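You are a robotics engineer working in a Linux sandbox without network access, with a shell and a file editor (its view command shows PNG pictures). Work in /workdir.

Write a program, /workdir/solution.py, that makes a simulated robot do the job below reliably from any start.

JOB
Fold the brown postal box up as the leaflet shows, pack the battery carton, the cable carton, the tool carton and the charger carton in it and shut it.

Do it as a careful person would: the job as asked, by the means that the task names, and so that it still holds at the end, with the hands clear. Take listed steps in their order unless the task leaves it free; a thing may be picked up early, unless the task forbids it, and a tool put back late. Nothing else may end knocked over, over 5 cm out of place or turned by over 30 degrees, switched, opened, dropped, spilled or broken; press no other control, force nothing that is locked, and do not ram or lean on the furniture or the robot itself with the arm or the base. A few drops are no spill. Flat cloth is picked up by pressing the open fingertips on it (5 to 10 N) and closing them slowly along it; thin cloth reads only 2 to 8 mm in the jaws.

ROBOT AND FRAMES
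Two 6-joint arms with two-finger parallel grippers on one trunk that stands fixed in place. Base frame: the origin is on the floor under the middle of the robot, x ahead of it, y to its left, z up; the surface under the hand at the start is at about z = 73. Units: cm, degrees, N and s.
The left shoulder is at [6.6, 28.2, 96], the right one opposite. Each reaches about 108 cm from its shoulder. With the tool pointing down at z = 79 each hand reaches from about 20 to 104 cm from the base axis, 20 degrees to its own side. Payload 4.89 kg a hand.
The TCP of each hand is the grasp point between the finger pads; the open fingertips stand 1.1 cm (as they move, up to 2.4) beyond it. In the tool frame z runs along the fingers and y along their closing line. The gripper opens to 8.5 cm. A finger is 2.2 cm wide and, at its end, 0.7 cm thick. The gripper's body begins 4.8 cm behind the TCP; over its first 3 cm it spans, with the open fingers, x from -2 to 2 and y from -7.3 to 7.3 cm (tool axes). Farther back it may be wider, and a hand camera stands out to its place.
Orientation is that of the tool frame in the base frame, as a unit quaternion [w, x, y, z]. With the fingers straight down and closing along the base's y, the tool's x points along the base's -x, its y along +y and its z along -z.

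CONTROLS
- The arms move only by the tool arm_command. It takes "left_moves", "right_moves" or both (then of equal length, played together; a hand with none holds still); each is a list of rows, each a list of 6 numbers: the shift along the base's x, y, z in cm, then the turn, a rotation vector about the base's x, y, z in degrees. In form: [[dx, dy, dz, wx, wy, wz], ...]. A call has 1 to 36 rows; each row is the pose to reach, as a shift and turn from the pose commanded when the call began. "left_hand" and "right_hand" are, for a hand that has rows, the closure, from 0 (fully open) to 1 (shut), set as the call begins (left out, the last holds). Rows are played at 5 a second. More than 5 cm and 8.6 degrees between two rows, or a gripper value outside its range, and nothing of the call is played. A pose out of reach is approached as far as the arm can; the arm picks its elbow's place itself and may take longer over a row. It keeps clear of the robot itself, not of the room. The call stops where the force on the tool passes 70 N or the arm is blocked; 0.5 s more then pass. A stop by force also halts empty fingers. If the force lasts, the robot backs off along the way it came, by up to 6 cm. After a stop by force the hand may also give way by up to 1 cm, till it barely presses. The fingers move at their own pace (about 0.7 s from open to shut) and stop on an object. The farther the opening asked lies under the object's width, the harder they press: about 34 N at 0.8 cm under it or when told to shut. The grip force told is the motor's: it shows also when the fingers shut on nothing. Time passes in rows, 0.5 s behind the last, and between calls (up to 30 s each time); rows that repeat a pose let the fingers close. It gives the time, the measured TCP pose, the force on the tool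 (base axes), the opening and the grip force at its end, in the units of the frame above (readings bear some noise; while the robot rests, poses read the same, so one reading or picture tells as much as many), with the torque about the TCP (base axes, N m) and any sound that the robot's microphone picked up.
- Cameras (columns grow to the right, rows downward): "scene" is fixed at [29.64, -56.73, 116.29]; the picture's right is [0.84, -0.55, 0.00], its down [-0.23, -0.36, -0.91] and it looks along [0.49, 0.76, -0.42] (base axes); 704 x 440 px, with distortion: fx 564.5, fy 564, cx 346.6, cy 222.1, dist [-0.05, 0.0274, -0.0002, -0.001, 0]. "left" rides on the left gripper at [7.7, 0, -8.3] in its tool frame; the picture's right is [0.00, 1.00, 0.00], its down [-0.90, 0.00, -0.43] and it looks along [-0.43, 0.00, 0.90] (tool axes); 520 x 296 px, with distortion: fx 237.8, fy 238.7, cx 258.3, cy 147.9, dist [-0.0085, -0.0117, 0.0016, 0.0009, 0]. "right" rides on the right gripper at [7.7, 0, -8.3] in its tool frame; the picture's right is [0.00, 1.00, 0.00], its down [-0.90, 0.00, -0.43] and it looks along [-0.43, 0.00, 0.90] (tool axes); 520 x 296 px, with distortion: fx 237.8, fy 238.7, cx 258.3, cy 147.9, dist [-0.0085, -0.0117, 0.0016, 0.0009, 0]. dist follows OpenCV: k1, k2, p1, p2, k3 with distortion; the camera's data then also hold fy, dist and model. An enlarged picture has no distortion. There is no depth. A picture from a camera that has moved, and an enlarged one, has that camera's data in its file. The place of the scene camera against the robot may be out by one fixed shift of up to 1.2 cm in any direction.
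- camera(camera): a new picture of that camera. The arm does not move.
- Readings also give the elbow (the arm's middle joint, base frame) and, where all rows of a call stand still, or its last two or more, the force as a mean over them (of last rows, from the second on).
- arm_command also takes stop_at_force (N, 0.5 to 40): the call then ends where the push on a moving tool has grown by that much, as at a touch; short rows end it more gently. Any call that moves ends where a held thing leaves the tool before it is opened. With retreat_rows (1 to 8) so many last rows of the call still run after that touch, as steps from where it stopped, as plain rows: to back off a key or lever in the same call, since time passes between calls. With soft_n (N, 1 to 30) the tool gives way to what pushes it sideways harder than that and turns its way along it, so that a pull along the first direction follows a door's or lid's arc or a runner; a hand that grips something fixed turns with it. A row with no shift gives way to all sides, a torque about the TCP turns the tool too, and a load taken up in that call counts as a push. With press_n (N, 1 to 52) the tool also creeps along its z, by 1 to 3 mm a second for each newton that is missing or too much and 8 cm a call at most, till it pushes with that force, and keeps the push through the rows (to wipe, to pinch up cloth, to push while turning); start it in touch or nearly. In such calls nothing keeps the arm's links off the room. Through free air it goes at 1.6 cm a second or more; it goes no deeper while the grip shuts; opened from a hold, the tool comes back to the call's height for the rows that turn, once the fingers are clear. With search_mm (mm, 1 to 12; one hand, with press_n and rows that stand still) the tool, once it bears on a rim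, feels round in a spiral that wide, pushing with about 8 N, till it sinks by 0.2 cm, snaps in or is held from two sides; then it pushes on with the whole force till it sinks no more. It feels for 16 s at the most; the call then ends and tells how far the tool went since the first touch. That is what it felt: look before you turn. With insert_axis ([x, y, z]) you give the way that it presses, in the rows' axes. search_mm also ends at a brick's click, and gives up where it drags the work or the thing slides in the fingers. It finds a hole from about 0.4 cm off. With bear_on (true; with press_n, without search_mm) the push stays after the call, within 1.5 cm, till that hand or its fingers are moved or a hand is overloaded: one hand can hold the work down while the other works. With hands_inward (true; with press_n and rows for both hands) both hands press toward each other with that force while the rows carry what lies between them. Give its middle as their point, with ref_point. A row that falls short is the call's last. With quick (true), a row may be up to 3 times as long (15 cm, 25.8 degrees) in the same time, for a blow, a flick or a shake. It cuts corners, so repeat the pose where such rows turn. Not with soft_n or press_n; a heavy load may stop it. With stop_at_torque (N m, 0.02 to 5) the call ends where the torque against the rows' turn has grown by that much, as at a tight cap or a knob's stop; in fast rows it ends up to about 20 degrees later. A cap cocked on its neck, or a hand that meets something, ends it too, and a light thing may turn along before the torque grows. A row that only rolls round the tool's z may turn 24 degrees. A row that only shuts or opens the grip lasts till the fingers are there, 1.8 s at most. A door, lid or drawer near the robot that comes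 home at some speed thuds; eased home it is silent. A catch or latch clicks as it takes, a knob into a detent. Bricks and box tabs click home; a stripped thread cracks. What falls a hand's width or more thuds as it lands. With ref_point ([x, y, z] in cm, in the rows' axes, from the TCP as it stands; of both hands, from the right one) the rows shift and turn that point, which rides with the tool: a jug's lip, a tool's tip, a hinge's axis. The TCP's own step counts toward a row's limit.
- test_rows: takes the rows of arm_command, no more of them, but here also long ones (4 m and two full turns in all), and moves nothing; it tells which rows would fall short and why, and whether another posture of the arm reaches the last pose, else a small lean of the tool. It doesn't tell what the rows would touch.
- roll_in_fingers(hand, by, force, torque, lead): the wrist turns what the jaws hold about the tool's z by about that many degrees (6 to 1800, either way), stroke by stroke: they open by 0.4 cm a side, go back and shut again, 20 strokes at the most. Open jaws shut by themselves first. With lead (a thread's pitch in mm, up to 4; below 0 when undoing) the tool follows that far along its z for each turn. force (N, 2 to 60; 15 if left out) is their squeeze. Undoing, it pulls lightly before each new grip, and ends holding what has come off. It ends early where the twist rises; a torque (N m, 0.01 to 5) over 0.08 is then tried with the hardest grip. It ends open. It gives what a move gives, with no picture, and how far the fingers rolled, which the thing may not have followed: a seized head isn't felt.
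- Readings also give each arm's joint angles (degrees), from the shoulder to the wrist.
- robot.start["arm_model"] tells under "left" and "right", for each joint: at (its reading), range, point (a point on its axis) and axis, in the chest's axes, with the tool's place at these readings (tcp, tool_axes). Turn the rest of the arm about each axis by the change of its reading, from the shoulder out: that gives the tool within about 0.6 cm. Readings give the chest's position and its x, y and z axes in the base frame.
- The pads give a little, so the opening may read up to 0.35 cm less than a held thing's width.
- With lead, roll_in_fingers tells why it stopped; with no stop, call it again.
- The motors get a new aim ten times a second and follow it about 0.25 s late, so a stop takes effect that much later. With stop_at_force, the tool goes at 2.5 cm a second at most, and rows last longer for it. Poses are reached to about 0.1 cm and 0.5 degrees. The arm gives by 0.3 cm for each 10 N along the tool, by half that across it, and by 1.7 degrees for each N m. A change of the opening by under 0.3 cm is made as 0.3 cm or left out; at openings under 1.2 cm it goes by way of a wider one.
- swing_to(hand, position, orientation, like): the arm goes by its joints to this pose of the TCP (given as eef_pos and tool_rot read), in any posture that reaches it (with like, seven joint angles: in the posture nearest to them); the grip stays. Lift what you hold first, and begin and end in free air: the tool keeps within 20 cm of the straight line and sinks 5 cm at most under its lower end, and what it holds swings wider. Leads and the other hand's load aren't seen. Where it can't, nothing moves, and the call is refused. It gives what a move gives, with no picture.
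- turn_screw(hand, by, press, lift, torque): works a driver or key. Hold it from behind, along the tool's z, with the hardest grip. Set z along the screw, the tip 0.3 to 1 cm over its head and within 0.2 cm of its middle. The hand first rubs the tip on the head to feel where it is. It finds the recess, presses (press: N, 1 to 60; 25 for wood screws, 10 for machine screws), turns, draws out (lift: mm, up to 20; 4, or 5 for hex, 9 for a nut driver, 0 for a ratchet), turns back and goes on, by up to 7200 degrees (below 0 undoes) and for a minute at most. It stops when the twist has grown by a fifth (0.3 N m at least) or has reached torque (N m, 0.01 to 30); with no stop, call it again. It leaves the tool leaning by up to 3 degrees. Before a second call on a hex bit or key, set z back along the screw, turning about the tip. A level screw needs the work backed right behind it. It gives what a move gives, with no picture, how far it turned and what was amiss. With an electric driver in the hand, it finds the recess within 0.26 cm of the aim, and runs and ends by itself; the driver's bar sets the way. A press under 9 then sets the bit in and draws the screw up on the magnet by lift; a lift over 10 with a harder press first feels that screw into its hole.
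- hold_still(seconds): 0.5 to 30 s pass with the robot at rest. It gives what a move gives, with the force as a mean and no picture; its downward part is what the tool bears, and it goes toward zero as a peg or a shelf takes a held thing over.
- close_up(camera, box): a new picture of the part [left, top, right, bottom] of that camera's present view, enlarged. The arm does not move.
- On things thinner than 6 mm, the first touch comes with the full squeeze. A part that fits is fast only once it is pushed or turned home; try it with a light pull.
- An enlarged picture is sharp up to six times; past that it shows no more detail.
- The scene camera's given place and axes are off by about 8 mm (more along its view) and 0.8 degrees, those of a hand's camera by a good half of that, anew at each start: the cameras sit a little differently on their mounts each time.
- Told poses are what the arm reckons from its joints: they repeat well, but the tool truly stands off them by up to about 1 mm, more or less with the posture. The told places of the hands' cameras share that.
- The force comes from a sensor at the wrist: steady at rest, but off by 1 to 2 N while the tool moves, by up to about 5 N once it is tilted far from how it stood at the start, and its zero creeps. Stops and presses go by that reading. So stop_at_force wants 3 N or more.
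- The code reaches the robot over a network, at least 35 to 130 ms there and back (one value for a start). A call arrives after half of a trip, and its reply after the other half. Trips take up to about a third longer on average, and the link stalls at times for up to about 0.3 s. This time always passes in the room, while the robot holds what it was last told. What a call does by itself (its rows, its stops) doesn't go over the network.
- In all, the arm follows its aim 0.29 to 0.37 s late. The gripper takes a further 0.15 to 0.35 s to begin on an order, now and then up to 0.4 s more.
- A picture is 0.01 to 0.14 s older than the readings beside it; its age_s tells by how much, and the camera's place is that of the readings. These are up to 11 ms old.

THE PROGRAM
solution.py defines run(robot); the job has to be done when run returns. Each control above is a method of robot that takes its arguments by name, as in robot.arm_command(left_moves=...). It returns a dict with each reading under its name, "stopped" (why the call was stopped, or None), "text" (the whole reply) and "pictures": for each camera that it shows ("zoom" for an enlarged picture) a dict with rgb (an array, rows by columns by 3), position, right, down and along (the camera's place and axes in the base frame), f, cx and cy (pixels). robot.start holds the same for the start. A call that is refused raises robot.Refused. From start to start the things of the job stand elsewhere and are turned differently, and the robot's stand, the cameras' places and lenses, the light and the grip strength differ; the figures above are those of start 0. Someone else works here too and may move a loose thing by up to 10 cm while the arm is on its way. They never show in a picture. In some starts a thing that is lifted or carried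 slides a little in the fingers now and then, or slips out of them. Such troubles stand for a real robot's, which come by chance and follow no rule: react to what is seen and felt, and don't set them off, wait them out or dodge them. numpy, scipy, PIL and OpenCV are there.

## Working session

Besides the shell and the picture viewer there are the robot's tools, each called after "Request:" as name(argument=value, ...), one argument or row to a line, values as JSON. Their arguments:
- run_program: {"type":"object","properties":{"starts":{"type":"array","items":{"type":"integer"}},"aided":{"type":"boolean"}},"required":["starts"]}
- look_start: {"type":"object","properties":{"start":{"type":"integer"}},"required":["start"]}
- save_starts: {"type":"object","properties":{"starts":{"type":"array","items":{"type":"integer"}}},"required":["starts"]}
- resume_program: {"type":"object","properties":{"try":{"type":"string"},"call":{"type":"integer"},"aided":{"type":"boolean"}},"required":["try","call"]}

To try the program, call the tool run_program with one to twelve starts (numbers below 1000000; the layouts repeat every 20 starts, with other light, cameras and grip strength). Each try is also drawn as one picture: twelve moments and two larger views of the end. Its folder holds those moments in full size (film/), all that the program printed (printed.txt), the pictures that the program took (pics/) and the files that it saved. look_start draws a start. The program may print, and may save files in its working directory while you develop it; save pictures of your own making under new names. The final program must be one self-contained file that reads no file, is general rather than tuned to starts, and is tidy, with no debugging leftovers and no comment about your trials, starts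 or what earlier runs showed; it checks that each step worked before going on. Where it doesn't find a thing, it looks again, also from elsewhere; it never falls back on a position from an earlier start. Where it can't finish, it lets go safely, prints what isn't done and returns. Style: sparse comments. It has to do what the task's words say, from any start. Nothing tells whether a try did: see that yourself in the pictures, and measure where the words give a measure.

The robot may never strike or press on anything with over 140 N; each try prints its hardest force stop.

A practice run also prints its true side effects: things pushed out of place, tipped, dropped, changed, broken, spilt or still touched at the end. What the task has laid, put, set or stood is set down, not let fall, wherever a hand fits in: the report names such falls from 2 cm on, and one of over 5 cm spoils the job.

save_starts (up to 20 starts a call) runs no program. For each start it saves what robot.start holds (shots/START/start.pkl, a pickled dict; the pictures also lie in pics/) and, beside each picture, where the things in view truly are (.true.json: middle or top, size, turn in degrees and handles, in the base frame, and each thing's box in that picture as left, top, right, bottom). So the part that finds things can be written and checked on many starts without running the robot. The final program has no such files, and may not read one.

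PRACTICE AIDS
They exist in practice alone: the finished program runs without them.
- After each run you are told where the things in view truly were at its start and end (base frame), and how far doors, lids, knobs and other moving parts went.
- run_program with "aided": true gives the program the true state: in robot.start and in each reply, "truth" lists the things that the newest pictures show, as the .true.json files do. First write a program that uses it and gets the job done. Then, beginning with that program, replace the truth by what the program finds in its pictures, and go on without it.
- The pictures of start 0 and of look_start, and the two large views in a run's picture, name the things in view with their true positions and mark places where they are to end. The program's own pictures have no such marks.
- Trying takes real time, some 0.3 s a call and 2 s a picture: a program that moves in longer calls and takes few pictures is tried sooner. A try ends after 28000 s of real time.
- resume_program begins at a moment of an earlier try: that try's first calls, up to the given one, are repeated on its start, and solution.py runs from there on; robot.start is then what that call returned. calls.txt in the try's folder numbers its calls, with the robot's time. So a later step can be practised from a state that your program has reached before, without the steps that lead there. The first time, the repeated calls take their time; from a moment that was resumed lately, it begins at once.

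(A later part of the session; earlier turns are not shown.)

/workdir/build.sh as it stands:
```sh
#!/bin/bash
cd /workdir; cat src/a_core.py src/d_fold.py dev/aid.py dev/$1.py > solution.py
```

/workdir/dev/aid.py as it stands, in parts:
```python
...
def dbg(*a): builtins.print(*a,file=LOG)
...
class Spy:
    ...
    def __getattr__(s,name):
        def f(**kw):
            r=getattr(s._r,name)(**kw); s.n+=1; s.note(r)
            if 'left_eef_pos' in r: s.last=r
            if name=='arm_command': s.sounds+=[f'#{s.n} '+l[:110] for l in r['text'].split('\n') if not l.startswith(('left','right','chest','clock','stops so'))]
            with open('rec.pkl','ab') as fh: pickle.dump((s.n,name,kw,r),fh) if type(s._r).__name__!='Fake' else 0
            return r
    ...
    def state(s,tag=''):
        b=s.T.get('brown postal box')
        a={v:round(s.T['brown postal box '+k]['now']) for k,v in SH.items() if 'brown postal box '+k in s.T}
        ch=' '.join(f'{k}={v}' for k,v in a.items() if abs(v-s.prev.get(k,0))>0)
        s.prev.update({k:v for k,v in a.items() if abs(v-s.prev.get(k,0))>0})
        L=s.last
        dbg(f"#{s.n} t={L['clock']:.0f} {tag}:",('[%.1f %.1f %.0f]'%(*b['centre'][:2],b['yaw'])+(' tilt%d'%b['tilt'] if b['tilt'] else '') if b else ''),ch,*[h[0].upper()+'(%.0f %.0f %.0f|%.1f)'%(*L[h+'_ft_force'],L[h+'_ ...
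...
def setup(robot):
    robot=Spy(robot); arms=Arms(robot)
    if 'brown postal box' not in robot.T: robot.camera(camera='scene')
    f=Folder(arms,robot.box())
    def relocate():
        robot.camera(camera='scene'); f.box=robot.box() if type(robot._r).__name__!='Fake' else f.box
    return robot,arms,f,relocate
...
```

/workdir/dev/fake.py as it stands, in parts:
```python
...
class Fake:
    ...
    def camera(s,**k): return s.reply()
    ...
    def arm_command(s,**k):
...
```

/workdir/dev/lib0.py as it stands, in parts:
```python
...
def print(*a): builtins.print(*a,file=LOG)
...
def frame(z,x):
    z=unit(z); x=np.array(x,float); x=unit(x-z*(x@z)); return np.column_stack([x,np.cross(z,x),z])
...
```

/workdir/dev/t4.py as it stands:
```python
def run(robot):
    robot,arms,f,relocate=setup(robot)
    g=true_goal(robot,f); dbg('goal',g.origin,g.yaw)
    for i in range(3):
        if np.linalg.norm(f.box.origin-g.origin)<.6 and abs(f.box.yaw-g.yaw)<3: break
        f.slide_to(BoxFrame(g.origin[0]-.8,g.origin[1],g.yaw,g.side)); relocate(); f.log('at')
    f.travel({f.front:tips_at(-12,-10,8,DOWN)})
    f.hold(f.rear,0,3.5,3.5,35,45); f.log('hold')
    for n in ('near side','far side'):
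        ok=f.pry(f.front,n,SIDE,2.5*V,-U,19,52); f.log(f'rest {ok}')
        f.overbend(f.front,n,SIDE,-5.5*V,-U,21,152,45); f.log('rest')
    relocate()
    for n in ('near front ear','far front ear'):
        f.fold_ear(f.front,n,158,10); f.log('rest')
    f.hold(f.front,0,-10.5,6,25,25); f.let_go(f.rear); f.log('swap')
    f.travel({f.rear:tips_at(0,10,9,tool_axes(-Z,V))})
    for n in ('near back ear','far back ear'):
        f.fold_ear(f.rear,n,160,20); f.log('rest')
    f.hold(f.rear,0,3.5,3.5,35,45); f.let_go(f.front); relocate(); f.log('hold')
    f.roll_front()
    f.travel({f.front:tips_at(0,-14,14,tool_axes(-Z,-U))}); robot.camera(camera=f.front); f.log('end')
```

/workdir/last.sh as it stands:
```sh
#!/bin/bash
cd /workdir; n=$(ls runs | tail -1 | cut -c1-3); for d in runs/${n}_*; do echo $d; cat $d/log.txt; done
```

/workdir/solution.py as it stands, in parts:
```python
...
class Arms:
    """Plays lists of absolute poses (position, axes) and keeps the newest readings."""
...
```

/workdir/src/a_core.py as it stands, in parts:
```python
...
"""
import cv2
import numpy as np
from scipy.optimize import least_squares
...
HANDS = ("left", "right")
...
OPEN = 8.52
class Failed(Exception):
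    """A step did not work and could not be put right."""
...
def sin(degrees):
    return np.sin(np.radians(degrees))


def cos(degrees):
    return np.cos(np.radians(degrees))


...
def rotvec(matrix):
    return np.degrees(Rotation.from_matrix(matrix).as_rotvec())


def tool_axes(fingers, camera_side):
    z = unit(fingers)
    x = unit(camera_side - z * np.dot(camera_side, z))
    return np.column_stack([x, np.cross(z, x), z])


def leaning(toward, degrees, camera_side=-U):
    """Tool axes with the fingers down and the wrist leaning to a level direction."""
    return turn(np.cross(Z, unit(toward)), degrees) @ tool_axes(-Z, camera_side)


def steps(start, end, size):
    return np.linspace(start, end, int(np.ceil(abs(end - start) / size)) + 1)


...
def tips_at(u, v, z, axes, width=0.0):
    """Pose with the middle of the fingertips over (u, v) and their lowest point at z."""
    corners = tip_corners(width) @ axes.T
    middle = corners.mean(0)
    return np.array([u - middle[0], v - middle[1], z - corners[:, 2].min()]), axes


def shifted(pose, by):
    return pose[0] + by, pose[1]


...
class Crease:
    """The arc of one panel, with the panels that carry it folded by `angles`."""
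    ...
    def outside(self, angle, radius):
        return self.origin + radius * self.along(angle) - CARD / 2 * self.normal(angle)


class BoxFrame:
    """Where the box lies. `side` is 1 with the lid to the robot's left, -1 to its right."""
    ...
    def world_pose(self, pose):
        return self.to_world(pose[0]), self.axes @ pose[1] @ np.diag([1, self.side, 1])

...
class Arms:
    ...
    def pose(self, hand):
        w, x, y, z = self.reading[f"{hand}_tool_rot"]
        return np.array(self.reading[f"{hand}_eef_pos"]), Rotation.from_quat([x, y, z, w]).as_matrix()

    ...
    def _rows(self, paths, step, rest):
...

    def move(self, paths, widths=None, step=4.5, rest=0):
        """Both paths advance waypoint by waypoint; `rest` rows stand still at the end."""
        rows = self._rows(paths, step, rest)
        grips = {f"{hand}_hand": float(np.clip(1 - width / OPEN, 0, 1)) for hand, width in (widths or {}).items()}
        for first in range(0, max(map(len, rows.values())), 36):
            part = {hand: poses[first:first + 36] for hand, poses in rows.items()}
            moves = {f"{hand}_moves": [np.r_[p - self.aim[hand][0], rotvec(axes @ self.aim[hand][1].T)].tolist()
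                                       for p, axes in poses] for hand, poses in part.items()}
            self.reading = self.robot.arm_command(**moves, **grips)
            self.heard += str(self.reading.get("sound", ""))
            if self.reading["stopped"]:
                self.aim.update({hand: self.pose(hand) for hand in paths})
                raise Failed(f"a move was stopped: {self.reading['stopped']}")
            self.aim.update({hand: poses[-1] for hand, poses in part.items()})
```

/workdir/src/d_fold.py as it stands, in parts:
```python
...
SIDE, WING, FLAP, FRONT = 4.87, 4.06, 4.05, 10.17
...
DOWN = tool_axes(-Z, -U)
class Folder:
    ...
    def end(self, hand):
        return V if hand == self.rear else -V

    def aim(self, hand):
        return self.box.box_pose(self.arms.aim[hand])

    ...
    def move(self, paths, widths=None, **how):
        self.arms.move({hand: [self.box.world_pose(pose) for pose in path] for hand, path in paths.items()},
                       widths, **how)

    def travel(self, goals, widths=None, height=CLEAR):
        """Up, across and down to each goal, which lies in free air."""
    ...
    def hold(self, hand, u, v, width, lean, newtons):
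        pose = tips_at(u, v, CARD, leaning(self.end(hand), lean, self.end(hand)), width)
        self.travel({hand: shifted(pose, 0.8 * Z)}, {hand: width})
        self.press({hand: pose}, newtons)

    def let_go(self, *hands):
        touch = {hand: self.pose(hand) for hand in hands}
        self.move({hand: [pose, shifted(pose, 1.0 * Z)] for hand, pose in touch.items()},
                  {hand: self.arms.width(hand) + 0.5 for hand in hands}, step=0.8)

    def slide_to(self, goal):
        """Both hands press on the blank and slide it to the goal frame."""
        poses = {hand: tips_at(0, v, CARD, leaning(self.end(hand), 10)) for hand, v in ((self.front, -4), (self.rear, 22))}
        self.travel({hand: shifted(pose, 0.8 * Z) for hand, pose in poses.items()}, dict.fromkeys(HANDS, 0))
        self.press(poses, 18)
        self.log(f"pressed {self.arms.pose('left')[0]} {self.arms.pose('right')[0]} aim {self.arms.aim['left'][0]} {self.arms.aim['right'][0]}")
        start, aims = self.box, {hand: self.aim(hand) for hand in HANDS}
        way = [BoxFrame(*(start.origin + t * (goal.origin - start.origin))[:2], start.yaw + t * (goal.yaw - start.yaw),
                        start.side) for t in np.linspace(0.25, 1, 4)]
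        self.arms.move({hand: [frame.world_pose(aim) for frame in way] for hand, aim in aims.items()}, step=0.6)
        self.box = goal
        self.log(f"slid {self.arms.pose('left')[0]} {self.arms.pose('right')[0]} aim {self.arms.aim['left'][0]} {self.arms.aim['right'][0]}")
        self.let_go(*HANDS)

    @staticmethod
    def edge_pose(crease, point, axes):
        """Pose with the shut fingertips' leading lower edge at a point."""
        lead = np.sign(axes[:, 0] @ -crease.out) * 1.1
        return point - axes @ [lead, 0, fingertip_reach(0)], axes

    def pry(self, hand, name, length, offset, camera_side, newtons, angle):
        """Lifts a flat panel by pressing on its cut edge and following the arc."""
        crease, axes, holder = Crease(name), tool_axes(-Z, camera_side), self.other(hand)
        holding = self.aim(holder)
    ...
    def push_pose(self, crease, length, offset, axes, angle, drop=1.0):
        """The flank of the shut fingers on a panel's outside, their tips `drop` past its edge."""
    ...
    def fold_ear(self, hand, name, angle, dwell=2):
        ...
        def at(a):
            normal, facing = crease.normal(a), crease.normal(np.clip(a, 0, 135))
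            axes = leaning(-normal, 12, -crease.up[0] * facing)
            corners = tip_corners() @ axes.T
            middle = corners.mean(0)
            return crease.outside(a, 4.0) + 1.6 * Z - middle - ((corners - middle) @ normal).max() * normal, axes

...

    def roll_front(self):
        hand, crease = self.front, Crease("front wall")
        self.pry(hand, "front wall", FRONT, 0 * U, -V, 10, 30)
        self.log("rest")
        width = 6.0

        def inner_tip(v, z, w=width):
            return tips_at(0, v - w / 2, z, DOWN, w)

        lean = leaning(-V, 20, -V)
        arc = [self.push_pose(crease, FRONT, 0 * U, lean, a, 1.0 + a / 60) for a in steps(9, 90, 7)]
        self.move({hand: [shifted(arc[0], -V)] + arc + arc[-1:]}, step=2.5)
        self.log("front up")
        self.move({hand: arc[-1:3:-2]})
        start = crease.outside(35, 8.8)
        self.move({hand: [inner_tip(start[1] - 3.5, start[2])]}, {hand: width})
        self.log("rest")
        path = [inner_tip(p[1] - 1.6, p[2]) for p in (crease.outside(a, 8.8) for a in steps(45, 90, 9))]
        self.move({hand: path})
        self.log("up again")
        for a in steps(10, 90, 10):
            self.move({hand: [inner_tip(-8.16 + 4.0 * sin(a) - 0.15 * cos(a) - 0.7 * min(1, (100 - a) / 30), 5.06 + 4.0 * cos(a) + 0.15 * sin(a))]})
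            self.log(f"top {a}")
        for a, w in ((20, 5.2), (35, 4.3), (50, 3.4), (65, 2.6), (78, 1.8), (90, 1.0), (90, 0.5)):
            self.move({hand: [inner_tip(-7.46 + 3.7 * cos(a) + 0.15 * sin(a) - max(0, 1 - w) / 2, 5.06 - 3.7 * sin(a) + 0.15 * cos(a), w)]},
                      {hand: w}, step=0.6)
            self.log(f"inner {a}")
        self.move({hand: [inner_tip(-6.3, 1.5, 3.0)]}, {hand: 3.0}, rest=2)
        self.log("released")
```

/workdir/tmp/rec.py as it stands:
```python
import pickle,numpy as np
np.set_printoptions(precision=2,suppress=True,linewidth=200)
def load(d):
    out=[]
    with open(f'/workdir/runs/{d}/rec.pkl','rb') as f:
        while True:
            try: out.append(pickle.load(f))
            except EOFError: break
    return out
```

View /workdir/runs/014_start5/film.png

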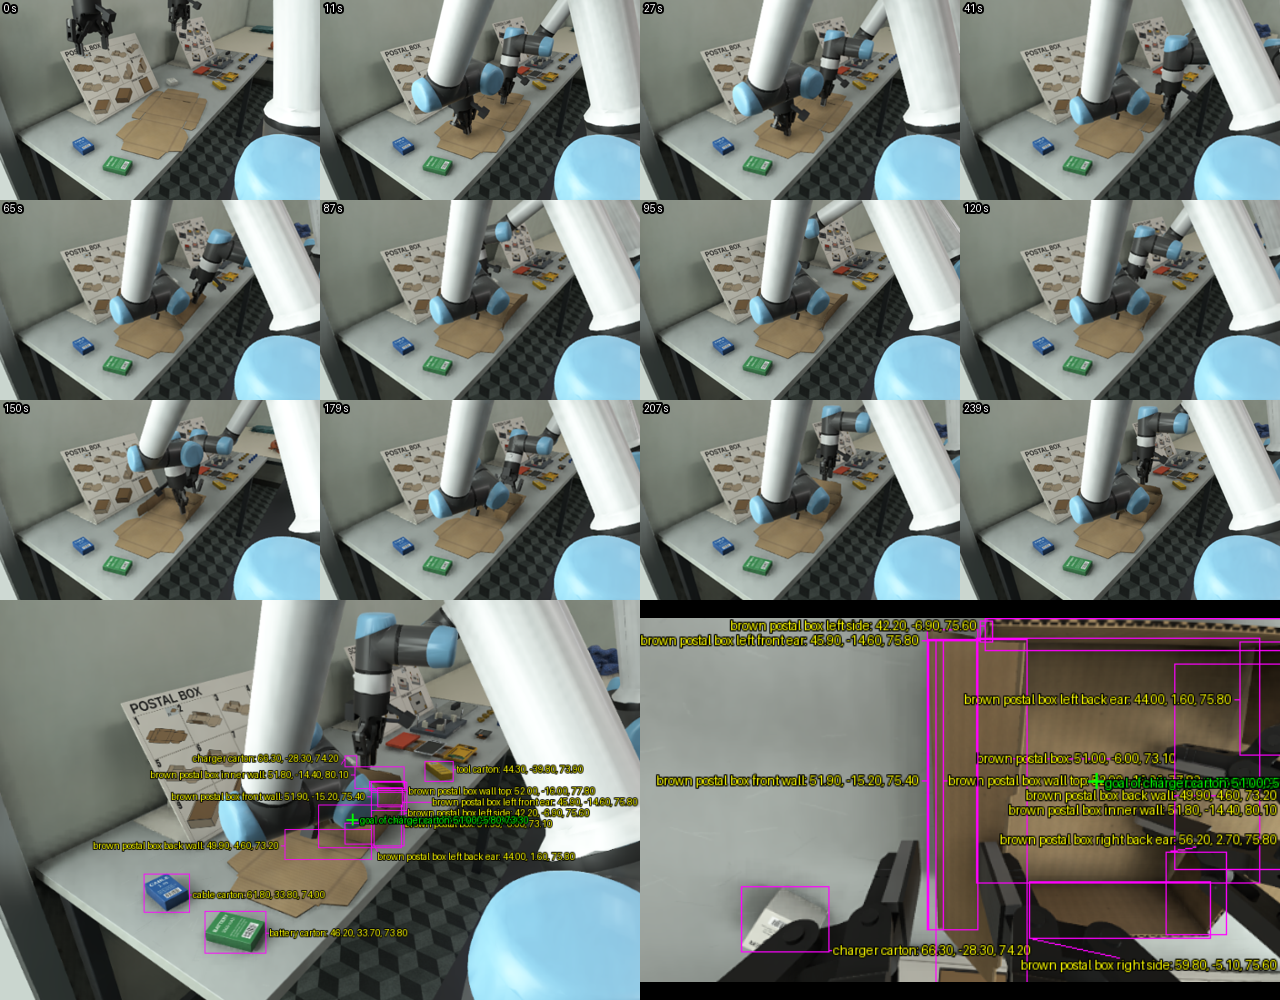

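```bash
cd /workdir && python3 - <<'E'
import sys; sys.path.insert(0,'/workdir/tmp')
from rec import *
a=np.radians(6); R=np.array([[np.cos(a),-np.sin(a),0],[np.sin(a),np.cos(a),0],[0,0,1]]); o=np.array([51,-6,73])
for n,name,kw,r in load('014_start5')[69:88]:
    T={t['name']:t for t in r['truth']}; t=T['brown postal box inner wall']
    print(n,(r['right_eef_pos']-o)@R,r['right_grip_width'],r['right_moment'],'piv',(t['pivot']-o)@R,'h',(t['handles'][0]-o)@R,r['right_finger_force'])
print(r['text'])
E
```

```text
70 [  0.05 -21.97   6.98] 6.0 [-0.05, 0.0, 0.0] piv [  0.02 -12.27   3.9 ] h [  0.01 -15.18   6.7 ] 0.0
71 [  0.03 -12.91  10.87] 6.0 [0.14, -0.03, -0.02] piv [-0.   -8.65  5.7 ] h [ 0.02 -8.45  9.7 ] 0.1
72 [  0.04 -11.34  10.95] 5.96 [0.07, -0.02, -0.03] piv [-0.03 -7.94  5.7 ] h [-0.03 -6.94  9.6 ] 0.0
73 [  0.03 -10.64  10.82] 5.96 [0.08, 0.05, -0.02] piv [-0.02 -7.84  5.7 ] h [-0.06 -6.33  9.5 ] 0.0
74 [ 0.05 -9.99 10.59] 6.04 [0.16, 0.0, 0.0] piv [-0.01 -7.74  5.7 ] h [-0.01 -5.83  9.3 ] 0.0
75 [ 0.03 -9.42 10.21] 6.08 [0.13, 0.07, -0.05] piv [ 0.   -7.64  5.7 ] h [-0.07 -5.42  9.1 ] 0.2
76 [ 0.01 -8.9   9.83] 6.16 [0.11, 0.0, -0.02] piv [ 0.   -7.64  5.7 ] h [-0.04 -5.12  8.9 ] 0.2
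77 [ 0.02 -8.43  9.21] 6.2 [0.22, -0.02, 0.03] piv [ 0.01 -7.54  5.6 ] h [ 0.01 -4.73  8.5 ] 0.5
78 [ 0.04 -8.11  8.69] 6.24 [0.14, 0.1, 0.03] piv [ 0.01 -7.54  5.6 ] h [-0.07 -4.52  8.3 ] 0.6
79 [ 0.05 -7.69  8.  ] 6.32 [0.12, 0.02, -0.01] piv [-0.08 -7.43  5.5 ] h [-0.03 -4.12  7.8 ] 0.9
80 [ 0.05 -7.38  7.3 ] 6.4 [0.25, 0.01, 0.01] piv [-0.07 -7.33  5.5 ] h [ 0.   -3.82  7.4 ] 1.0
81 [ 0.05 -6.49  6.23] 5.76 [0.17, -0.01, -0.03] piv [-0.07 -7.33  5.4 ] h [ 0.02 -3.62  6.9 ] 0.8
82 [ 0.07 -6.56  5.5 ] 4.68 [-0.07, 0.03, -0.01] piv [-0.07 -7.33  5.4 ] h [-0.08 -3.61  6.7 ] 2.5
83 [ 0.08 -6.69  5.16] 4.68 [-0.21, -0.04, 0.02] piv [ 0.01 -7.54  5.4 ] h [ 0.02 -3.62  6.4 ] 9.8
84 [ 0.09 -6.94  4.61] 4.84 [0.11, -0.16, 0.01] piv [-0.02 -7.84  5.3 ] h [ 0.   -3.82  6.  ] 9.0
85 [ 0.09 -7.28  4.4 ] 4.88 [0.01, -0.06, 0.02] piv [-0.06 -8.24  5.2 ] h [-0.04 -4.22  5.8 ] 8.6
86 [ 0.08 -7.67  4.29] 4.88 [0.0, -0.05, 0.05] piv [ 0.01 -8.55  5.2 ] h [ 0.02 -4.63  5.7 ] 8.9
87 [ 0.08 -7.71  4.27] 4.88 [-0.03, -0.03, 0.05] piv [-0.   -8.65  5.1 ] h [ 0.02 -4.63  5.7 ] 9.2
88 [ 0.09 -7.76  4.27] 4.88 [-0.05, -0.05, 0.04] piv [-0.   -8.65  5.1 ] h [ 0.01 -4.73  5.7 ] 8.7
clock: 237.4
left_eef_pos: [50.27, -1.24, 75.67]
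left_tool_rot: [0.235, 0.638, 0.705, -0.203]
left_ft_force: [1.5, 4.2, 43.1]
left_mean force: [1.31, 4.37, 42.93]
left_moment: [-0.29, 0.13, 0.0]
left_grip_width: 3.72
left_finger_force: 9.4
left_joint angles: [19.2, 39.2, 0.0, 120.8, 178.0, 58.0, -59.9]
left_elbow: [31.09, 32.49, 128.91]
right_eef_pos: [51.9, -13.71, 77.27]
right_tool_rot: [0.001, -0.052, 0.999, 0.001]
right_ft_force: [-1.0, -1.1, 9.6]
right_mean force: [-0.73, -1.1, 9.46]
right_moment: [-0.05, -0.05, 0.04]
right_grip_width: 4.88
right_finger_force: 8.7
right_joint angles: [17.2, 27.8, 0.0, 117.3, 145.2, 89.9, 11.2]
right_elbow: [24.7, -35.5, 133.61]
right joints allow a turn about the tool's z of: [160.0, -180.0]
chest position: [-0.08, 0.02, 95.99]
chest axes: [[1.0, 0.0, 0.0009], [0.0, 1.0, -0.0001], [-0.0009, 0.0001, 1.0]]
```

```bash
cd /workdir
python3 - <<'E'
s=open('/workdir/src/d_fold.py').read()
i=s.index("    def roll_front")
s=s[:i]+'''    def roll_front(self):
        hand, crease = self.front, Crease("front wall")
        self.pry(hand, "front wall", FRONT + 0.15, 0 * U, -V, 10, 34)
        self.log("rest")

        def inner_tip(v, z, w):
            return tips_at(0, v - w / 2, z, DOWN, w)

        lean = leaning(-V, 12, -V)
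        arc = [self.push_pose(crease, FRONT, 0 * U, lean, a, 0.5 + a / 45) for a in steps(7, 90, 7)]
        self.move({hand: [shifted(arc[0], -V)] + arc}, step=2.5, rest=15)
        self.log("front up")
        self.move({hand: arc[-1:3:-2]})
        start = crease.outside(35, 8.8)
        self.move({hand: [inner_tip(start[1] - 3.5, start[2], 0)]})
        self.log("rest")
        path = [inner_tip(p[1] - 1.6, p[2], 0) for p in (crease.outside(a, 8.8) for a in steps(45, 90, 9))]
        self.move({hand: path})
        self.log("up again")
        for a in steps(10, 90, 20):
            self.move({hand: [inner_tip(-8.16 + 4.0 * sin(a) - 0.15 * cos(a) - 0.7, 5.06 + 4.0 * cos(a) + 0.3 * sin(a), 0)]}, step=0.8)
            self.log(f"top {a}")
        for w in (1.5, 3.0, 4.6):
            self.move({hand: [inner_tip(-4.6, 5.36, w)]}, {hand: w}, step=0.4)
            self.log(f"open {w}")
        for a, w in ((15, 4.6), (35, 4.0), (50, 3.3), (65, 2.5), (78, 1.7), (90, 1.0), (90, 0.3)):
            self.move({hand: [inner_tip(-7.46 + 3.3 * cos(a) + 0.15 * sin(a) - max(0, 1 - w) / 2, 5.06 - 3.3 * sin(a) + 0.15 * cos(a), w)]},
                      {hand: w}, step=0.6)
            self.log(f"inner {a}")
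        self.move({hand: [inner_tip(-6.3, 1.8, 3.0)]}, {hand: 3.0}, rest=2)
        self.log("released")


'''
s=s.replace("crease.outside(a, 4.0) + 1.6 * Z","crease.outside(a, 4.0) + 0.85 * Z")
i=s.index("    def slide_to"); j=s.index("    @staticmethod\n    def edge_pose")
s=s[:i]+'''    def slide_to(self, goal):
        """Takes the blank by its raised near side and slides it to the goal frame."""
        hand, start = self.front, self.box
        grip = tips_at(-8.7, -2.5, 2.2, tool_axes(-Z, -V))
        self.travel({hand: grip}, {hand: 3.5})
        self.let_go(self.rear)
        self.move({hand: [grip]}, {hand: 0}, rest=1)
        way = [BoxFrame(*(start.origin + t * (goal.origin - start.origin))[:2], start.yaw + t * (goal.yaw - start.yaw),
                        start.side) for t in np.linspace(0.125, 1, 8)]
        self.arms.move({hand: [frame.world_pose(grip) for frame in way],
                        self.rear: [frame.world_pose(self.aim(self.rear)) for frame in way]}, step=1.0)
        self.box = goal
        self.move({hand: [grip]}, {hand: 3.5}, rest=1)
        self.log("slid")

'''+s[j:]
open('/workdir/src/d_fold.py','w').write(s)
s=open('/workdir/dev/aid.py').read()
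s=s.replace("    if 'brown postal box' not in robot.T: robot.camera(camera='scene')","    if 'brown postal box' not in robot.T or robot.start['clock']>1: robot.camera(camera='scene')")
open('/workdir/dev/aid.py','w').write(s)
E
cat > dev/t5.py <<'E'
def run(robot):
    robot,arms,f,relocate=setup(robot)
    f.hold(f.rear,0,1.5,3.5,30,35); f.let_go(f.front); relocate(); f.log('hold')
    f.roll_front()
    f.travel({f.front:tips_at(0,-14,14,tool_axes(-Z,-U))}); robot.camera(camera=f.front); f.log('end')
E
./build.sh t5; python3 dev/fake.py 10
```

```text
call 18 t=39 hands 2.1 arms 12.1 leaflet 13.5
call 19 t=40 hands 1.2 arms 11.3 leaflet 13.5
call 20 t=41 hands 1.4 arms 11.6 leaflet 13.5
call 21 t=42 hands 1.8 arms 12.1 leaflet 13.5
call 22 t=44 hands 2.1 arms 12.7 leaflet 13.5
call 23 t=45 hands 2.0 arms 12.5 leaflet 13.5
call 24 t=46 hands 1.9 arms 12.3 leaflet 13.5
call 25 t=47 hands 1.9 arms 12.3 leaflet 13.5
call 26 t=48 hands 2.5 arms 12.6 leaflet 13.5
calls 31 time 54.29999999999999
```

Request:
resume_program(
  try="014_start5",
  call=57,
  aided=true,
)

```text
start 5: the program crashed; ended at 188 s after 7 calls; force stops 1, the hardest at 70 N; side effects: kit box is still touched; picture: runs/015_start5/film.png
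truly, at the start (base frame, cm): brown postal box middle [52.5, -5.9, 73.1], turned 14.0 degrees; battery carton middle [46.2, 33.7, 73.8], turned -73.0 degrees; brown postal box inside top [52.4, -5.8, 73.3], turned 14.0 degrees; cable carton middle [61.8, 33.8, 74.0], turned -98.0 degrees; tool carton middle [44.3, -39.8, 73.9], turned 53.0 degrees; charger carton middle [66.3, -28.3, 74.2], turned -122.0 degrees; brown postal box inner wall middle [56.3, -21.6, 73.1], turned to 0.0 degrees (shut 90.0, open 0.0); brown postal box wall top middle [55.7, -19.0, 73.1], turned to -0.0 degrees (shut 90.0, open 0.0); brown postal box front wall middle [55.0, -16.2, 73.1], turned to -0.0 degrees (shut 90.0, open 0.0); brown postal box right lid wing middle [57.2, 16.9, 73.1], turned to 0.0 degrees (shut 90.0, open 0.0); brown postal box right front ear middle [65.8, -13.7, 73.1], turned to -0.0 degrees (shut 90.0, open 0.0); brown postal box left front ear middle [44.3, -19.0, 73.1], turned to -0.0 degrees (shut 90.0, open 0.0); brown postal box lid flap middle [45.2, 23.6, 73.1], turned to 0.0 degrees (shut 90.0, open 0.0); brown postal box right back ear middle [60.7, 7.0, 73.1], turned to 0.0 degrees (shut 90.0, open 0.0); brown postal box lid middle [47.5, 14.2, 73.1], turned to 0.0 degrees (shut 90.0, open 0.0); postal box leaflet middle [78.4, 1.0, 86.3], turned -90.0 degrees
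truly, at the end (base frame, cm): brown postal box middle [51.0, -6.0, 73.1], turned 6.0 degrees; battery carton middle [46.2, 33.7, 73.8], turned -73.0 degrees; brown postal box inside top [51.0, -5.9, 73.3], turned 6.0 degrees; cable carton middle [61.8, 33.8, 74.0], turned -98.0 degrees; tool carton middle [44.3, -39.8, 73.9], turned 53.0 degrees; charger carton middle [66.3, -28.3, 74.2], turned -122.0 degrees; brown postal box inner wall middle [52.6, -22.1, 73.2], turned to -0.0 degrees (shut 90.0, open 0.0); brown postal box wall top middle [52.3, -19.4, 73.2], turned to 0.8 degrees (shut 90.0, open 0.0); brown postal box left back ear middle [43.8, 1.1, 76.0], turned to 90.3 degrees (shut 90.0, open 0.0); brown postal box right back ear middle [56.5, 2.4, 76.1], turned to 89.2 degrees (shut 90.0, open 0.0); brown postal box back wall middle [49.9, 4.5, 73.2], turned to 0.1 degrees (shut 90.0, open 0.0); brown postal box left side middle [41.9, -6.9, 75.6], turned to 80.0 degrees (shut 90.0, open 0.0); brown postal box right side middle [60.0, -5.1, 75.6], turned to 79.5 degrees (shut 90.0, open 0.0); brown postal box front wall middle [52.1, -16.6, 73.2], turned to 0.0 degrees (shut 90.0, open 0.0); brown postal box left front ear middle [45.6, -14.7, 76.1], turned to 84.9 degrees (shut 90.0, open 0.0); brown postal box right front ear middle [58.0, -13.4, 76.1], turned to 84.8 degrees (shut 90.0, open 0.0)
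truly, parts that move: brown postal box inner wall turns from 90 (shut) to 0 (open) degrees: 0 at the start, 0 to 0 on the way, -0 at the end; brown postal box wall top turns from 90 (shut) to 0 (open) degrees: -0 at the start, -0 to 0.8 on the way, 0.8 at the end; brown postal box front wall turns from 90 (shut) to 0 (open) degrees: -0 at the start, -0.1 to -0 on the way, 0 at the end; brown postal box right lid wing turns from 90 (shut) to 0 (open) degrees: 0 at the start, 0 to 0.1 on the way, 0.1 at the end; brown postal box right front ear turns from 90 (shut) to 0 (open) degrees: -0 at the start, -23.4 to 152.6 on the way, 84.8 at the end; brown postal box left front ear turns from 90 (shut) to 0 (open) degrees: -0 at the start, -23.1 to 152.8 on the way, 84.9 at the end; brown postal box lid flap turns from 90 (shut) to 0 (open) degrees: 0 at the start, 0 to 0.1 on the way, 0.1 at the end; brown postal box right back ear turns from 90 (shut) to 0 (open) degrees: 0 at the start, -23.4 to 153.4 on the way, 89.2 at the end
Traceback (most recent call last):
  File "solution.py", line 464, in run
    f.roll_front()
    ~~~~~~~~~~~~^^
  File "solution.py", line 374, in roll_front
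    self.pry(hand, "front wall", FRONT + 0.15, 0 * U, -V, 10, 34)
    ~~~~~~~~^^^^^^^^^^^^^^^^^^^^^^^^^^^^^^^^^^^^^^^^^^^^^^^^^^^^^
  File "solution.py", line 321, in pry
    self.travel({hand: shifted(at(0, -0.6), 0.8 * Z)}, {hand: 0})
    ~~~~~~~~~~~^^^^^^^^^^^^^^^^^^^^^^^^^^^^^^^^^^^^^^^^^^^^^^^^^^
  File "solution.py", line 266, in travel
    self.move(paths, widths, rest=2)
    ~~~~~~~~~^^^^^^^^^^^^^^^^^^^^^^^
  File "solution.py", line 257, in move
    self.arms.move({hand: [self.box.world_pose(pose) for pose in path] for hand, path in paths.items()},
    ~~~~~~~~~~~~~~^^^^^^^^^^^^^^^^^^^^^^^^^^^^^^^^^^^^^^^^^^^^^^^^^^^^^^^^^^^^^^^^^^^^^^^^^^^^^^^^^^^^^^
  File "solution.py", line 223, in move
    raise Failed(f"a move was stopped: {self.reading['stopped']}")
<run_path>.Failed: a move was stopped: stopped in row 9 (right hand): the force on the tool passed its limit at 70 N (the readings are from after the stop); the commanded pose is now the measured one
```

```bash
cd /workdir; ./last.sh
```

```text
runs/015_start5
#6 t=185 hold: [51.0 -6.0 6] Ls=80 Rs=80 LFe=85 RFe=85 LBe=90 RBe=89 T=1 L(-0 0 35|3.7) R(0 -0 0|6.7)
```

```bash
cd /workdir && tail -9 runs/015_start5/calls.txt; cat > dev/aims.py <<'E'
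"""prints AIMS=... for resuming try argv[1] at call argv[2]"""
import sys,os,re; sys.path.insert(0,'/workdir/tmp')
from rec import *
from scipy.spatial.transform import Rotation as Rot
d,call=sys.argv[1],int(sys.argv[2])
R=load(d); total=len([l for l in open(f'/workdir/runs/{d}/calls.txt') if l[0].isdigit()]); first=total-len(R)
src=open(f'/workdir/runs/{d}/solution.py').read(); m=re.search(r'^AIMS=(\{.*\})$',src,re.M)
if first:
    A={h:(np.array(p),np.array(q)) for h,(p,q) in eval(m.group(1)).items()}
else:
    st=pickle.load(open(f"/workdir/shots/{int(d.split('start')[1])}/start.pkl",'rb')) if not os.path.exists(f'/workdir/runs/{d}/start.pkl') else pickle.load(open(f'/workdir/runs/{d}/start.pkl','rb'))
    A={h:(np.array(st[h+'_eef_pos']),Rot.from_quat(np.roll(st[h+'_tool_rot'],-1)).as_matrix()) for h in ('left','right')}
for n,name,kw,r in R[:call-first]:
    for h in A:
        if name=='arm_command' and h+'_moves' in kw:
            x=np.array(kw[h+'_moves'][-1]); A[h]=(A[h][0]+x[:3],Rot.from_rotvec(np.radians(x[3:])).as_matrix()@A[h][1])
            if r['stopped']: A[h]=(np.array(r[h+'_eef_pos']),Rot.from_quat(np.roll(r[h+'_tool_rot'],-1)).as_matrix())
print('AIMS='+repr({h:(p.tolist(),q.tolist()) for h,(p,q) in A.items()}))
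E
cat > build.sh <<'E'
#!/bin/bash
cd /workdir; cat src/[a-y]*.py dev/aid.py dev/$1.py > solution.py
if [ -n "$2" ]; then python3 dev/aims.py $2 $3 >> solution.py; fi
E
python3 - <<'E'
s=open('/workdir/dev/aid.py').read()
s=s.replace("    robot=Spy(robot); arms=Arms(robot)\n","    robot=Spy(robot); arms=Arms(robot); pickle.dump(robot.start,open('start.pkl','wb'))\n    if 'AIMS' in globals() and robot.start['clock']>1: arms.aim={h:(np.array(p),np.array(q)) for h,(p,q) in AIMS.items()}\n")
s+='''
def run(robot):
    try: main(robot)
    except Exception:
        import traceback; dbg(traceback.format_exc()[-700:]); SPY.state('crash')
'''
open('/workdir/dev/aid.py','w').write(s)
E
sed -i 's/^def run(robot)/def main(robot)/' dev/t4.py dev/t5.py; ./build.sh t5 014_start5 57; tail -1 solution.py | cut -c1-200
```

```text
56 169.7 s arm_command
57 172.8 s arm_command
58 172.9 s camera
59 179.1 s arm_command
60 181.5 s arm_command
61 182.6 s arm_command
62 185.2 s arm_command
63 185.4 s camera
64 187.8 s arm_command
AIMS={'left': ([54.98126767353095, 4.782385919327651, 77.0991956473146], [[-0.10408743905165485, -0.9943220368373619, -0.02212446815785794], [-0.9725937146892163, 0.10641281435804616, -0.2067311758962
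```

Request:
resume_program(
  try="014_start5",
  call=57,
  aided=true,
)

```text
start 5: the program ran to its end; ended at 224 s after 25 calls; force stops 0; side effects: kit box is still touched; kit box front is still touched; kit box inner is still touched; picture: runs/016_start5/film.png
truly, at the start (base frame, cm): brown postal box middle [52.5, -5.9, 73.1], turned 14.0 degrees; battery carton middle [46.2, 33.7, 73.8], turned -73.0 degrees; brown postal box inside top [52.4, -5.8, 73.3], turned 14.0 degrees; cable carton middle [61.8, 33.8, 74.0], turned -98.0 degrees; tool carton middle [44.3, -39.8, 73.9], turned 53.0 degrees; charger carton middle [66.3, -28.3, 74.2], turned -122.0 degrees; brown postal box inner wall middle [56.3, -21.6, 73.1], turned to 0.0 degrees (shut 90.0, open 0.0); brown postal box wall top middle [55.7, -19.0, 73.1], turned to -0.0 degrees (shut 90.0, open 0.0); brown postal box front wall middle [55.0, -16.2, 73.1], turned to -0.0 degrees (shut 90.0, open 0.0); brown postal box right lid wing middle [57.2, 16.9, 73.1], turned to 0.0 degrees (shut 90.0, open 0.0); brown postal box right front ear middle [65.8, -13.7, 73.1], turned to -0.0 degrees (shut 90.0, open 0.0); brown postal box left front ear middle [44.3, -19.0, 73.1], turned to -0.0 degrees (shut 90.0, open 0.0); brown postal box lid flap middle [45.2, 23.6, 73.1], turned to 0.0 degrees (shut 90.0, open 0.0); brown postal box right back ear middle [60.7, 7.0, 73.1], turned to 0.0 degrees (shut 90.0, open 0.0); brown postal box lid middle [47.5, 14.2, 73.1], turned to 0.0 degrees (shut 90.0, open 0.0); postal box leaflet middle [78.4, 1.0, 86.3], turned -90.0 degrees
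truly, at the end (base frame, cm): brown postal box middle [51.0, -6.0, 73.1], turned 6.0 degrees; battery carton middle [46.2, 33.7, 73.8], turned -73.0 degrees; brown postal box inside top [51.0, -5.9, 73.3], turned 6.0 degrees; cable carton middle [61.8, 33.8, 74.0], turned -98.0 degrees; tool carton middle [44.3, -39.8, 73.9], turned 53.0 degrees; charger carton middle [66.3, -28.3, 74.2], turned -122.0 degrees; brown postal box wall top middle [51.8, -13.8, 78.0], turned to 97.8 degrees (shut 90.0, open 0.0); brown postal box inner wall middle [51.6, -11.6, 76.4], turned to 30.1 degrees (shut 90.0, open 0.0); brown postal box front wall middle [51.8, -14.1, 75.6], turned to 90.5 degrees (shut 90.0, open 0.0); brown postal box left front ear middle [46.1, -14.4, 75.6], turned to 91.1 degrees (shut 90.0, open 0.0); brown postal box right front ear middle [57.5, -13.2, 75.6], turned to 91.1 degrees (shut 90.0, open 0.0); brown postal box left back ear middle [44.3, 1.1, 75.6], turned to 90.3 degrees (shut 90.0, open 0.0); brown postal box right back ear middle [56.0, 2.4, 75.6], turned to 89.1 degrees (shut 90.0, open 0.0); brown postal box back wall middle [49.9, 4.5, 73.2], turned to 0.2 degrees (shut 90.0, open 0.0); brown postal box left side middle [42.4, -6.9, 75.6], turned to 90.3 degrees (shut 90.0, open 0.0); brown postal box right side middle [59.6, -5.2, 75.6], turned to 90.3 degrees (shut 90.0, open 0.0)
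truly, parts that move: brown postal box inner wall turns from 90 (shut) to 0 (open) degrees: 0 at the start, 0 to 30.1 on the way, 30.1 at the end; brown postal box wall top turns from 90 (shut) to 0 (open) degrees: -0 at the start, -0 to 97.8 on the way, 97.8 at the end; brown postal box front wall turns from 90 (shut) to 0 (open) degrees: -0 at the start, -0.1 to 93.7 on the way, 90.5 at the end; brown postal box right lid wing turns from 90 (shut) to 0 (open) degrees: 0 at the start, 0 to 0 on the way, 0 at the end; brown postal box right front ear turns from 90 (shut) to 0 (open) degrees: -0 at the start, -0 to 111 on the way, 91.1 at the end; brown postal box left front ear turns from 90 (shut) to 0 (open) degrees: -0 at the start, -0 to 112.6 on the way, 91.1 at the end; brown postal box lid flap turns from 90 (shut) to 0 (open) degrees: 0 at the start, 0 to 0 on the way, 0 at the end; brown postal box right back ear turns from 90 (shut) to 0 (open) degrees: 0 at the start, 0 to 89.2 on the way, 89.1 at the end
```

```bash
cd /workdir; ./last.sh
```

```text
runs/016_start5
#6 t=184 hold: [51.0 -6.0 6] Ls=80 Rs=80 LFe=85 RFe=85 LBe=90 RBe=89 T=1 L(0 4 36|3.7) R(1 -0 -0|6.7)
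#8 t=189 edge: [51.0 -6.0 6]  L(0 9 36|3.7) R(-1 -10 3|0.0)
#9 t=193 pried 0.28: [51.0 -6.0 6] F=22 T=12 I=11 L(-0 8 36|3.7) R(1 -4 0|0.0)
#10 t=195 rest: [51.0 -6.0 6] F=6 T=1 I=1 L(0 5 36|3.7) R(0 -0 0|0.0)
#11 t=202 front up: [51.0 -6.0 6] LFe=89 RFe=89 F=87 T=6 I=5 L(0 4 36|3.7) R(-0 -2 1|0.0)
#13 t=206 rest: [51.0 -6.0 6] LFe=85 RFe=85 F=46 T=1 I=1 L(0 4 36|3.7) R(-0 1 0|0.0)
#14 t=208 up again: [51.0 -6.0 6] LFe=88 RFe=88 F=85 T=4 I=4 L(0 4 36|3.7) R(-0 -2 -0|0.0)
#15 t=210 top 10.0: [51.0 -6.0 6] LFe=91 RFe=91 F=91 T=8 I=6 L(0 4 36|3.7) R(-0 -3 0|0.0)
#16 t=211 top 30.0: [51.0 -6.0 6] Rs=79 LFe=108 RFe=108 F=93 T=14 I=12 L(0 4 36|3.7) R(1 -4 0|0.0)
#17 t=212 top 50.0: [51.0 -6.0 6] LFe=113 RFe=111 F=94 T=27 I=13 L(0 4 36|3.7) R(-1 -4 3|0.0)
#18 t=213 top 70.0: [51.0 -6.0 6] LFe=107 RFe=106 F=93 T=48 L(0 5 35|3.7) R(0 -1 4|0.0)
#19 t=214 top 90.0: [51.0 -6.0 6] Ls=83 Rs=83 LFe=109 RFe=109 F=92 T=61 I=20 L(1 4 35|3.7) R(-2 -2 10|0.0)
#20 t=215 open 1.5: [51.0 -6.0 6] T=63 L(0 4 36|3.7) R(-0 -0 7|1.6)
#21 t=217 open 3.0: [51.0 -6.0 6] Ls=84 Rs=84 T=64 I=19 L(0 4 35|3.7) R(-0 -1 5|3.1)
#22 t=219 open 4.6: [51.0 -6.0 6] LFe=106 RFe=106 T=65 L(0 4 35|3.7) R(1 0 6|4.6)
#23 t=220 inner 15: [51.0 -6.0 6] Ls=88 Rs=88 LFe=105 RFe=105 F=91 T=70 I=28 L(0 4 35|3.7) R(1 1 8|4.8)
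#24 t=222 inner 35: [51.0 -6.0 6] Ls=90 Rs=90 LFe=93 RFe=93 T=94 I=25 L(0 4 36|3.7) R(-0 0 4|4.0)
^^^^^^^^^^^^^^^^^^^^^^^^^^^^^^^^^^^^^^^^^^^^^^^^^^^^^^^^^^^^^
              {hand: w}, step=0.6)
              ^^^^^^^^^^^^^^^^^^^^
  File "solution.py", line 257, in move
    self.arms.move({hand: [self.box.world_pose(pose) for pose in path] for hand, path in paths.items()},
    ~~~~~~~~~~~~~~^^^^^^^^^^^^^^^^^^^^^^^^^^^^^^^^^^^^^^^^^^^^^^^^^^^^^^^^^^^^^^^^^^^^^^^^^^^^^^^^^^^^^^
                   widths, **how)
                   ^^^^^^^^^^^^^^
  File "solution.py", line 223, in move
    raise Failed(f"a move was stopped: {self.reading['stopped']}")
<run_path>.Failed: a move was stopped: stopped in row 2 (right hand): the held thing left the tool; the commanded pose is now the measured one

#25 t=223 crash: [51.0 -6.0 6] LFe=91 RFe=91 F=90 T=98 I=30 L(1 3 4|3.4) R(-1 -0 3|3.4) #25 stopped in row 2 (right hand): the held thing left the tool; the commanded pose is now the measured one
```

```bash
cd /workdir && python3 - <<'E'
s=open('/workdir/src/a_core.py').read()
i=s.index("    def move(self, paths")
s=s[:i]+'''    def move(self, paths, widths=None, step=4.5, rest=0, carrying=False):
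        """Both paths advance waypoint by waypoint; `rest` rows stand still at the end."""
        rows = self._rows(paths, step, rest)
        grips = {f"{hand}_hand": float(np.clip(1 - width / OPEN, 0, 1)) for hand, width in (widths or {}).items()}
        stops = 0
        while all(rows.values()):
            moves = {f"{hand}_moves": [np.r_[p - self.aim[hand][0], rotvec(axes @ self.aim[hand][1].T)].tolist()
                                       for p, axes in poses[:36]] for hand, poses in rows.items()}
            self.reading = self.robot.arm_command(**moves, **grips)
            self.heard += self.reading["text"]
            why = self.reading["stopped"]
            if not why:
                self.aim.update({hand: poses[:36][-1] for hand, poses in rows.items()})
                rows = {hand: poses[36:] for hand, poses in rows.items()}
                continue
            before, self.aim = self.aim, {hand: self.pose(hand) for hand in HANDS}
            stops += 1
            # Card that springs away from a finger ends a call like a lost load does.
            if "left the tool" not in why or carrying or stops > 4:
                raise Failed(f"a move was {why}")
            row = re.search(r"row (\\d+)", why)
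            done = int(row.group(1)) - 1 if row else 0
            rows = self._rows({hand: rows[hand][done:] or rows[hand][-1:] if hand in rows else [before[hand]]
                               for hand in HANDS}, max(step, 1.5), 0)


'''
s=s.replace("import cv2\n","import re\n\nimport cv2\n")
open('/workdir/src/a_core.py','w').write(s)
E
./build.sh t5 014_start5 57
```

```text
(no output)
```

Request:
resume_program(
  try="014_start5",
  call=57,
  aided=true,
)

```text
start 5: the program ran to its end; ended at 234 s after 33 calls; force stops 0; side effects: kit box is still touched; picture: runs/017_start5/film.png
truly, at the start (base frame, cm): brown postal box middle [52.5, -5.9, 73.1], turned 14.0 degrees; battery carton middle [46.2, 33.7, 73.8], turned -73.0 degrees; brown postal box inside top [52.4, -5.8, 73.3], turned 14.0 degrees; cable carton middle [61.8, 33.8, 74.0], turned -98.0 degrees; tool carton middle [44.3, -39.8, 73.9], turned 53.0 degrees; charger carton middle [66.3, -28.3, 74.2], turned -122.0 degrees; brown postal box inner wall middle [56.3, -21.6, 73.1], turned to 0.0 degrees (shut 90.0, open 0.0); brown postal box wall top middle [55.7, -19.0, 73.1], turned to -0.0 degrees (shut 90.0, open 0.0); brown postal box front wall middle [55.0, -16.2, 73.1], turned to -0.0 degrees (shut 90.0, open 0.0); brown postal box right lid wing middle [57.2, 16.9, 73.1], turned to 0.0 degrees (shut 90.0, open 0.0); brown postal box right front ear middle [65.8, -13.7, 73.1], turned to -0.0 degrees (shut 90.0, open 0.0); brown postal box left front ear middle [44.3, -19.0, 73.1], turned to -0.0 degrees (shut 90.0, open 0.0); brown postal box lid flap middle [45.2, 23.6, 73.1], turned to 0.0 degrees (shut 90.0, open 0.0); brown postal box right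 back ear middle [60.7, 7.0, 73.1], turned to 0.0 degrees (shut 90.0, open 0.0); brown postal box lid middle [47.5, 14.2, 73.1], turned to 0.0 degrees (shut 90.0, open 0.0); postal box leaflet middle [78.4, 1.0, 86.3], turned -90.0 degrees
truly, at the end (base frame, cm): brown postal box middle [51.0, -6.1, 73.1], turned 6.0 degrees; battery carton middle [46.2, 33.7, 73.8], turned -73.0 degrees; brown postal box inside top [51.0, -5.9, 73.3], turned 6.0 degrees; cable carton middle [61.8, 33.8, 74.0], turned -98.0 degrees; tool carton middle [44.3, -39.8, 73.9], turned 53.0 degrees; charger carton middle [66.3, -28.3, 74.2], turned -122.0 degrees; brown postal box left back ear middle [44.2, 1.1, 75.8], turned to 90.3 degrees (shut 90.0, open 0.0); brown postal box right back ear middle [56.2, 2.3, 75.8], turned to 89.1 degrees (shut 90.0, open 0.0); brown postal box back wall middle [49.9, 4.5, 73.2], turned to 0.3 degrees (shut 90.0, open 0.0); brown postal box left side middle [42.2, -7.0, 75.6], turned to 86.1 degrees (shut 90.0, open 0.0); brown postal box right side middle [59.8, -5.2, 75.6], turned to 86.2 degrees (shut 90.0, open 0.0); brown postal box inner wall middle [51.9, -15.0, 79.1], turned to 35.4 degrees (shut 90.0, open 0.0); brown postal box left front ear middle [45.9, -14.7, 75.8], turned to 85.0 degrees (shut 90.0, open 0.0); brown postal box right front ear middle [57.7, -13.5, 75.8], turned to 84.9 degrees (shut 90.0, open 0.0); brown postal box front wall middle [52.0, -15.7, 75.1], turned to 52.5 degrees (shut 90.0, open 0.0); brown postal box wall top middle [52.1, -17.1, 77.4], turned to 56.4 degrees (shut 90.0, open 0.0)
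truly, parts that move: brown postal box inner wall turns from 90 (shut) to 0 (open) degrees: 0 at the start, 0 to 66.7 on the way, 35.4 at the end; brown postal box wall top turns from 90 (shut) to 0 (open) degrees: -0 at the start, -0 to 98.3 on the way, 56.4 at the end; brown postal box front wall turns from 90 (shut) to 0 (open) degrees: -0 at the start, -0.1 to 93.6 on the way, 52.5 at the end; brown postal box right lid wing turns from 90 (shut) to 0 (open) degrees: 0 at the start, 0 to 0 on the way, 0 at the end; brown postal box right front ear turns from 90 (shut) to 0 (open) degrees: -0 at the start, -0 to 109.2 on the way, 84.9 at the end; brown postal box left front ear turns from 90 (shut) to 0 (open) degrees: -0 at the start, -0 to 110.9 on the way, 85 at the end; brown postal box lid flap turns from 90 (shut) to 0 (open) degrees: 0 at the start, 0 to 0 on the way, 0 at the end; brown postal box right back ear turns from 90 (shut) to 0 (open) degrees: 0 at the start, 0 to 89.2 on the way, 89.1 at the end
```

```bash
cd /workdir; ./last.sh | tail -11
```

```text
#21 t=217 open 3.0: [51.0 -6.0 6] T=66 I=17 L(0 4 36|3.7) R(-1 -0 6|3.1)
#22 t=218 open 4.6: [51.0 -6.0 6] LFe=106 RFe=106 T=67 L(0 4 35|3.7) R(-1 1 6|4.6)
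#23 t=219 inner 15: [51.0 -6.0 6] Ls=88 Rs=88 F=91 T=74 I=23 L(1 4 35|3.7) R(-0 1 8|4.7)
#24 t=221 inner 35: [51.0 -6.0 6] Ls=90 Rs=90 LFe=92 RFe=92 T=97 I=20 L(-0 4 36|3.7) R(-0 -1 4|4.0)
#25 t=223 inner 50: [51.0 -6.0 6] LFe=91 RFe=91 F=90 T=98 I=33 L(0 4 36|3.7) R(1 2 5|3.2)
#27 t=225 inner 65: [51.0 -6.1 6] LFe=90 RFe=90 I=50 L(-1 4 39|3.7) R(-2 1 5|2.5) #26 stopped in row 1 (right hand): the held thing left the tool; the commanded pose is now the measured one
#28 t=227 inner 78: [51.0 -6.1 6] F=89 T=97 I=62 L(-1 4 39|3.7) R(-1 3 6|2.0)
#29 t=229 inner 90: [51.0 -6.1 6] T=94 I=66 L(-1 3 38|3.7) R(-3 10 9|2.0)
#30 t=230 inner 90: [51.0 -6.1 6] I=67 L(-1 3 38|3.7) R(-2 10 7|2.0)
#31 t=232 released: [51.0 -6.1 6] T=96 I=62 L(-1 3 38|3.7) R(1 2 2|3.1)
#33 t=234 end: [51.0 -6.1 6] Ls=86 Rs=86 LFe=85 RFe=85 F=52 T=56 I=35 L(-1 4 39|3.7) R(0 -0 0|3.0)
```

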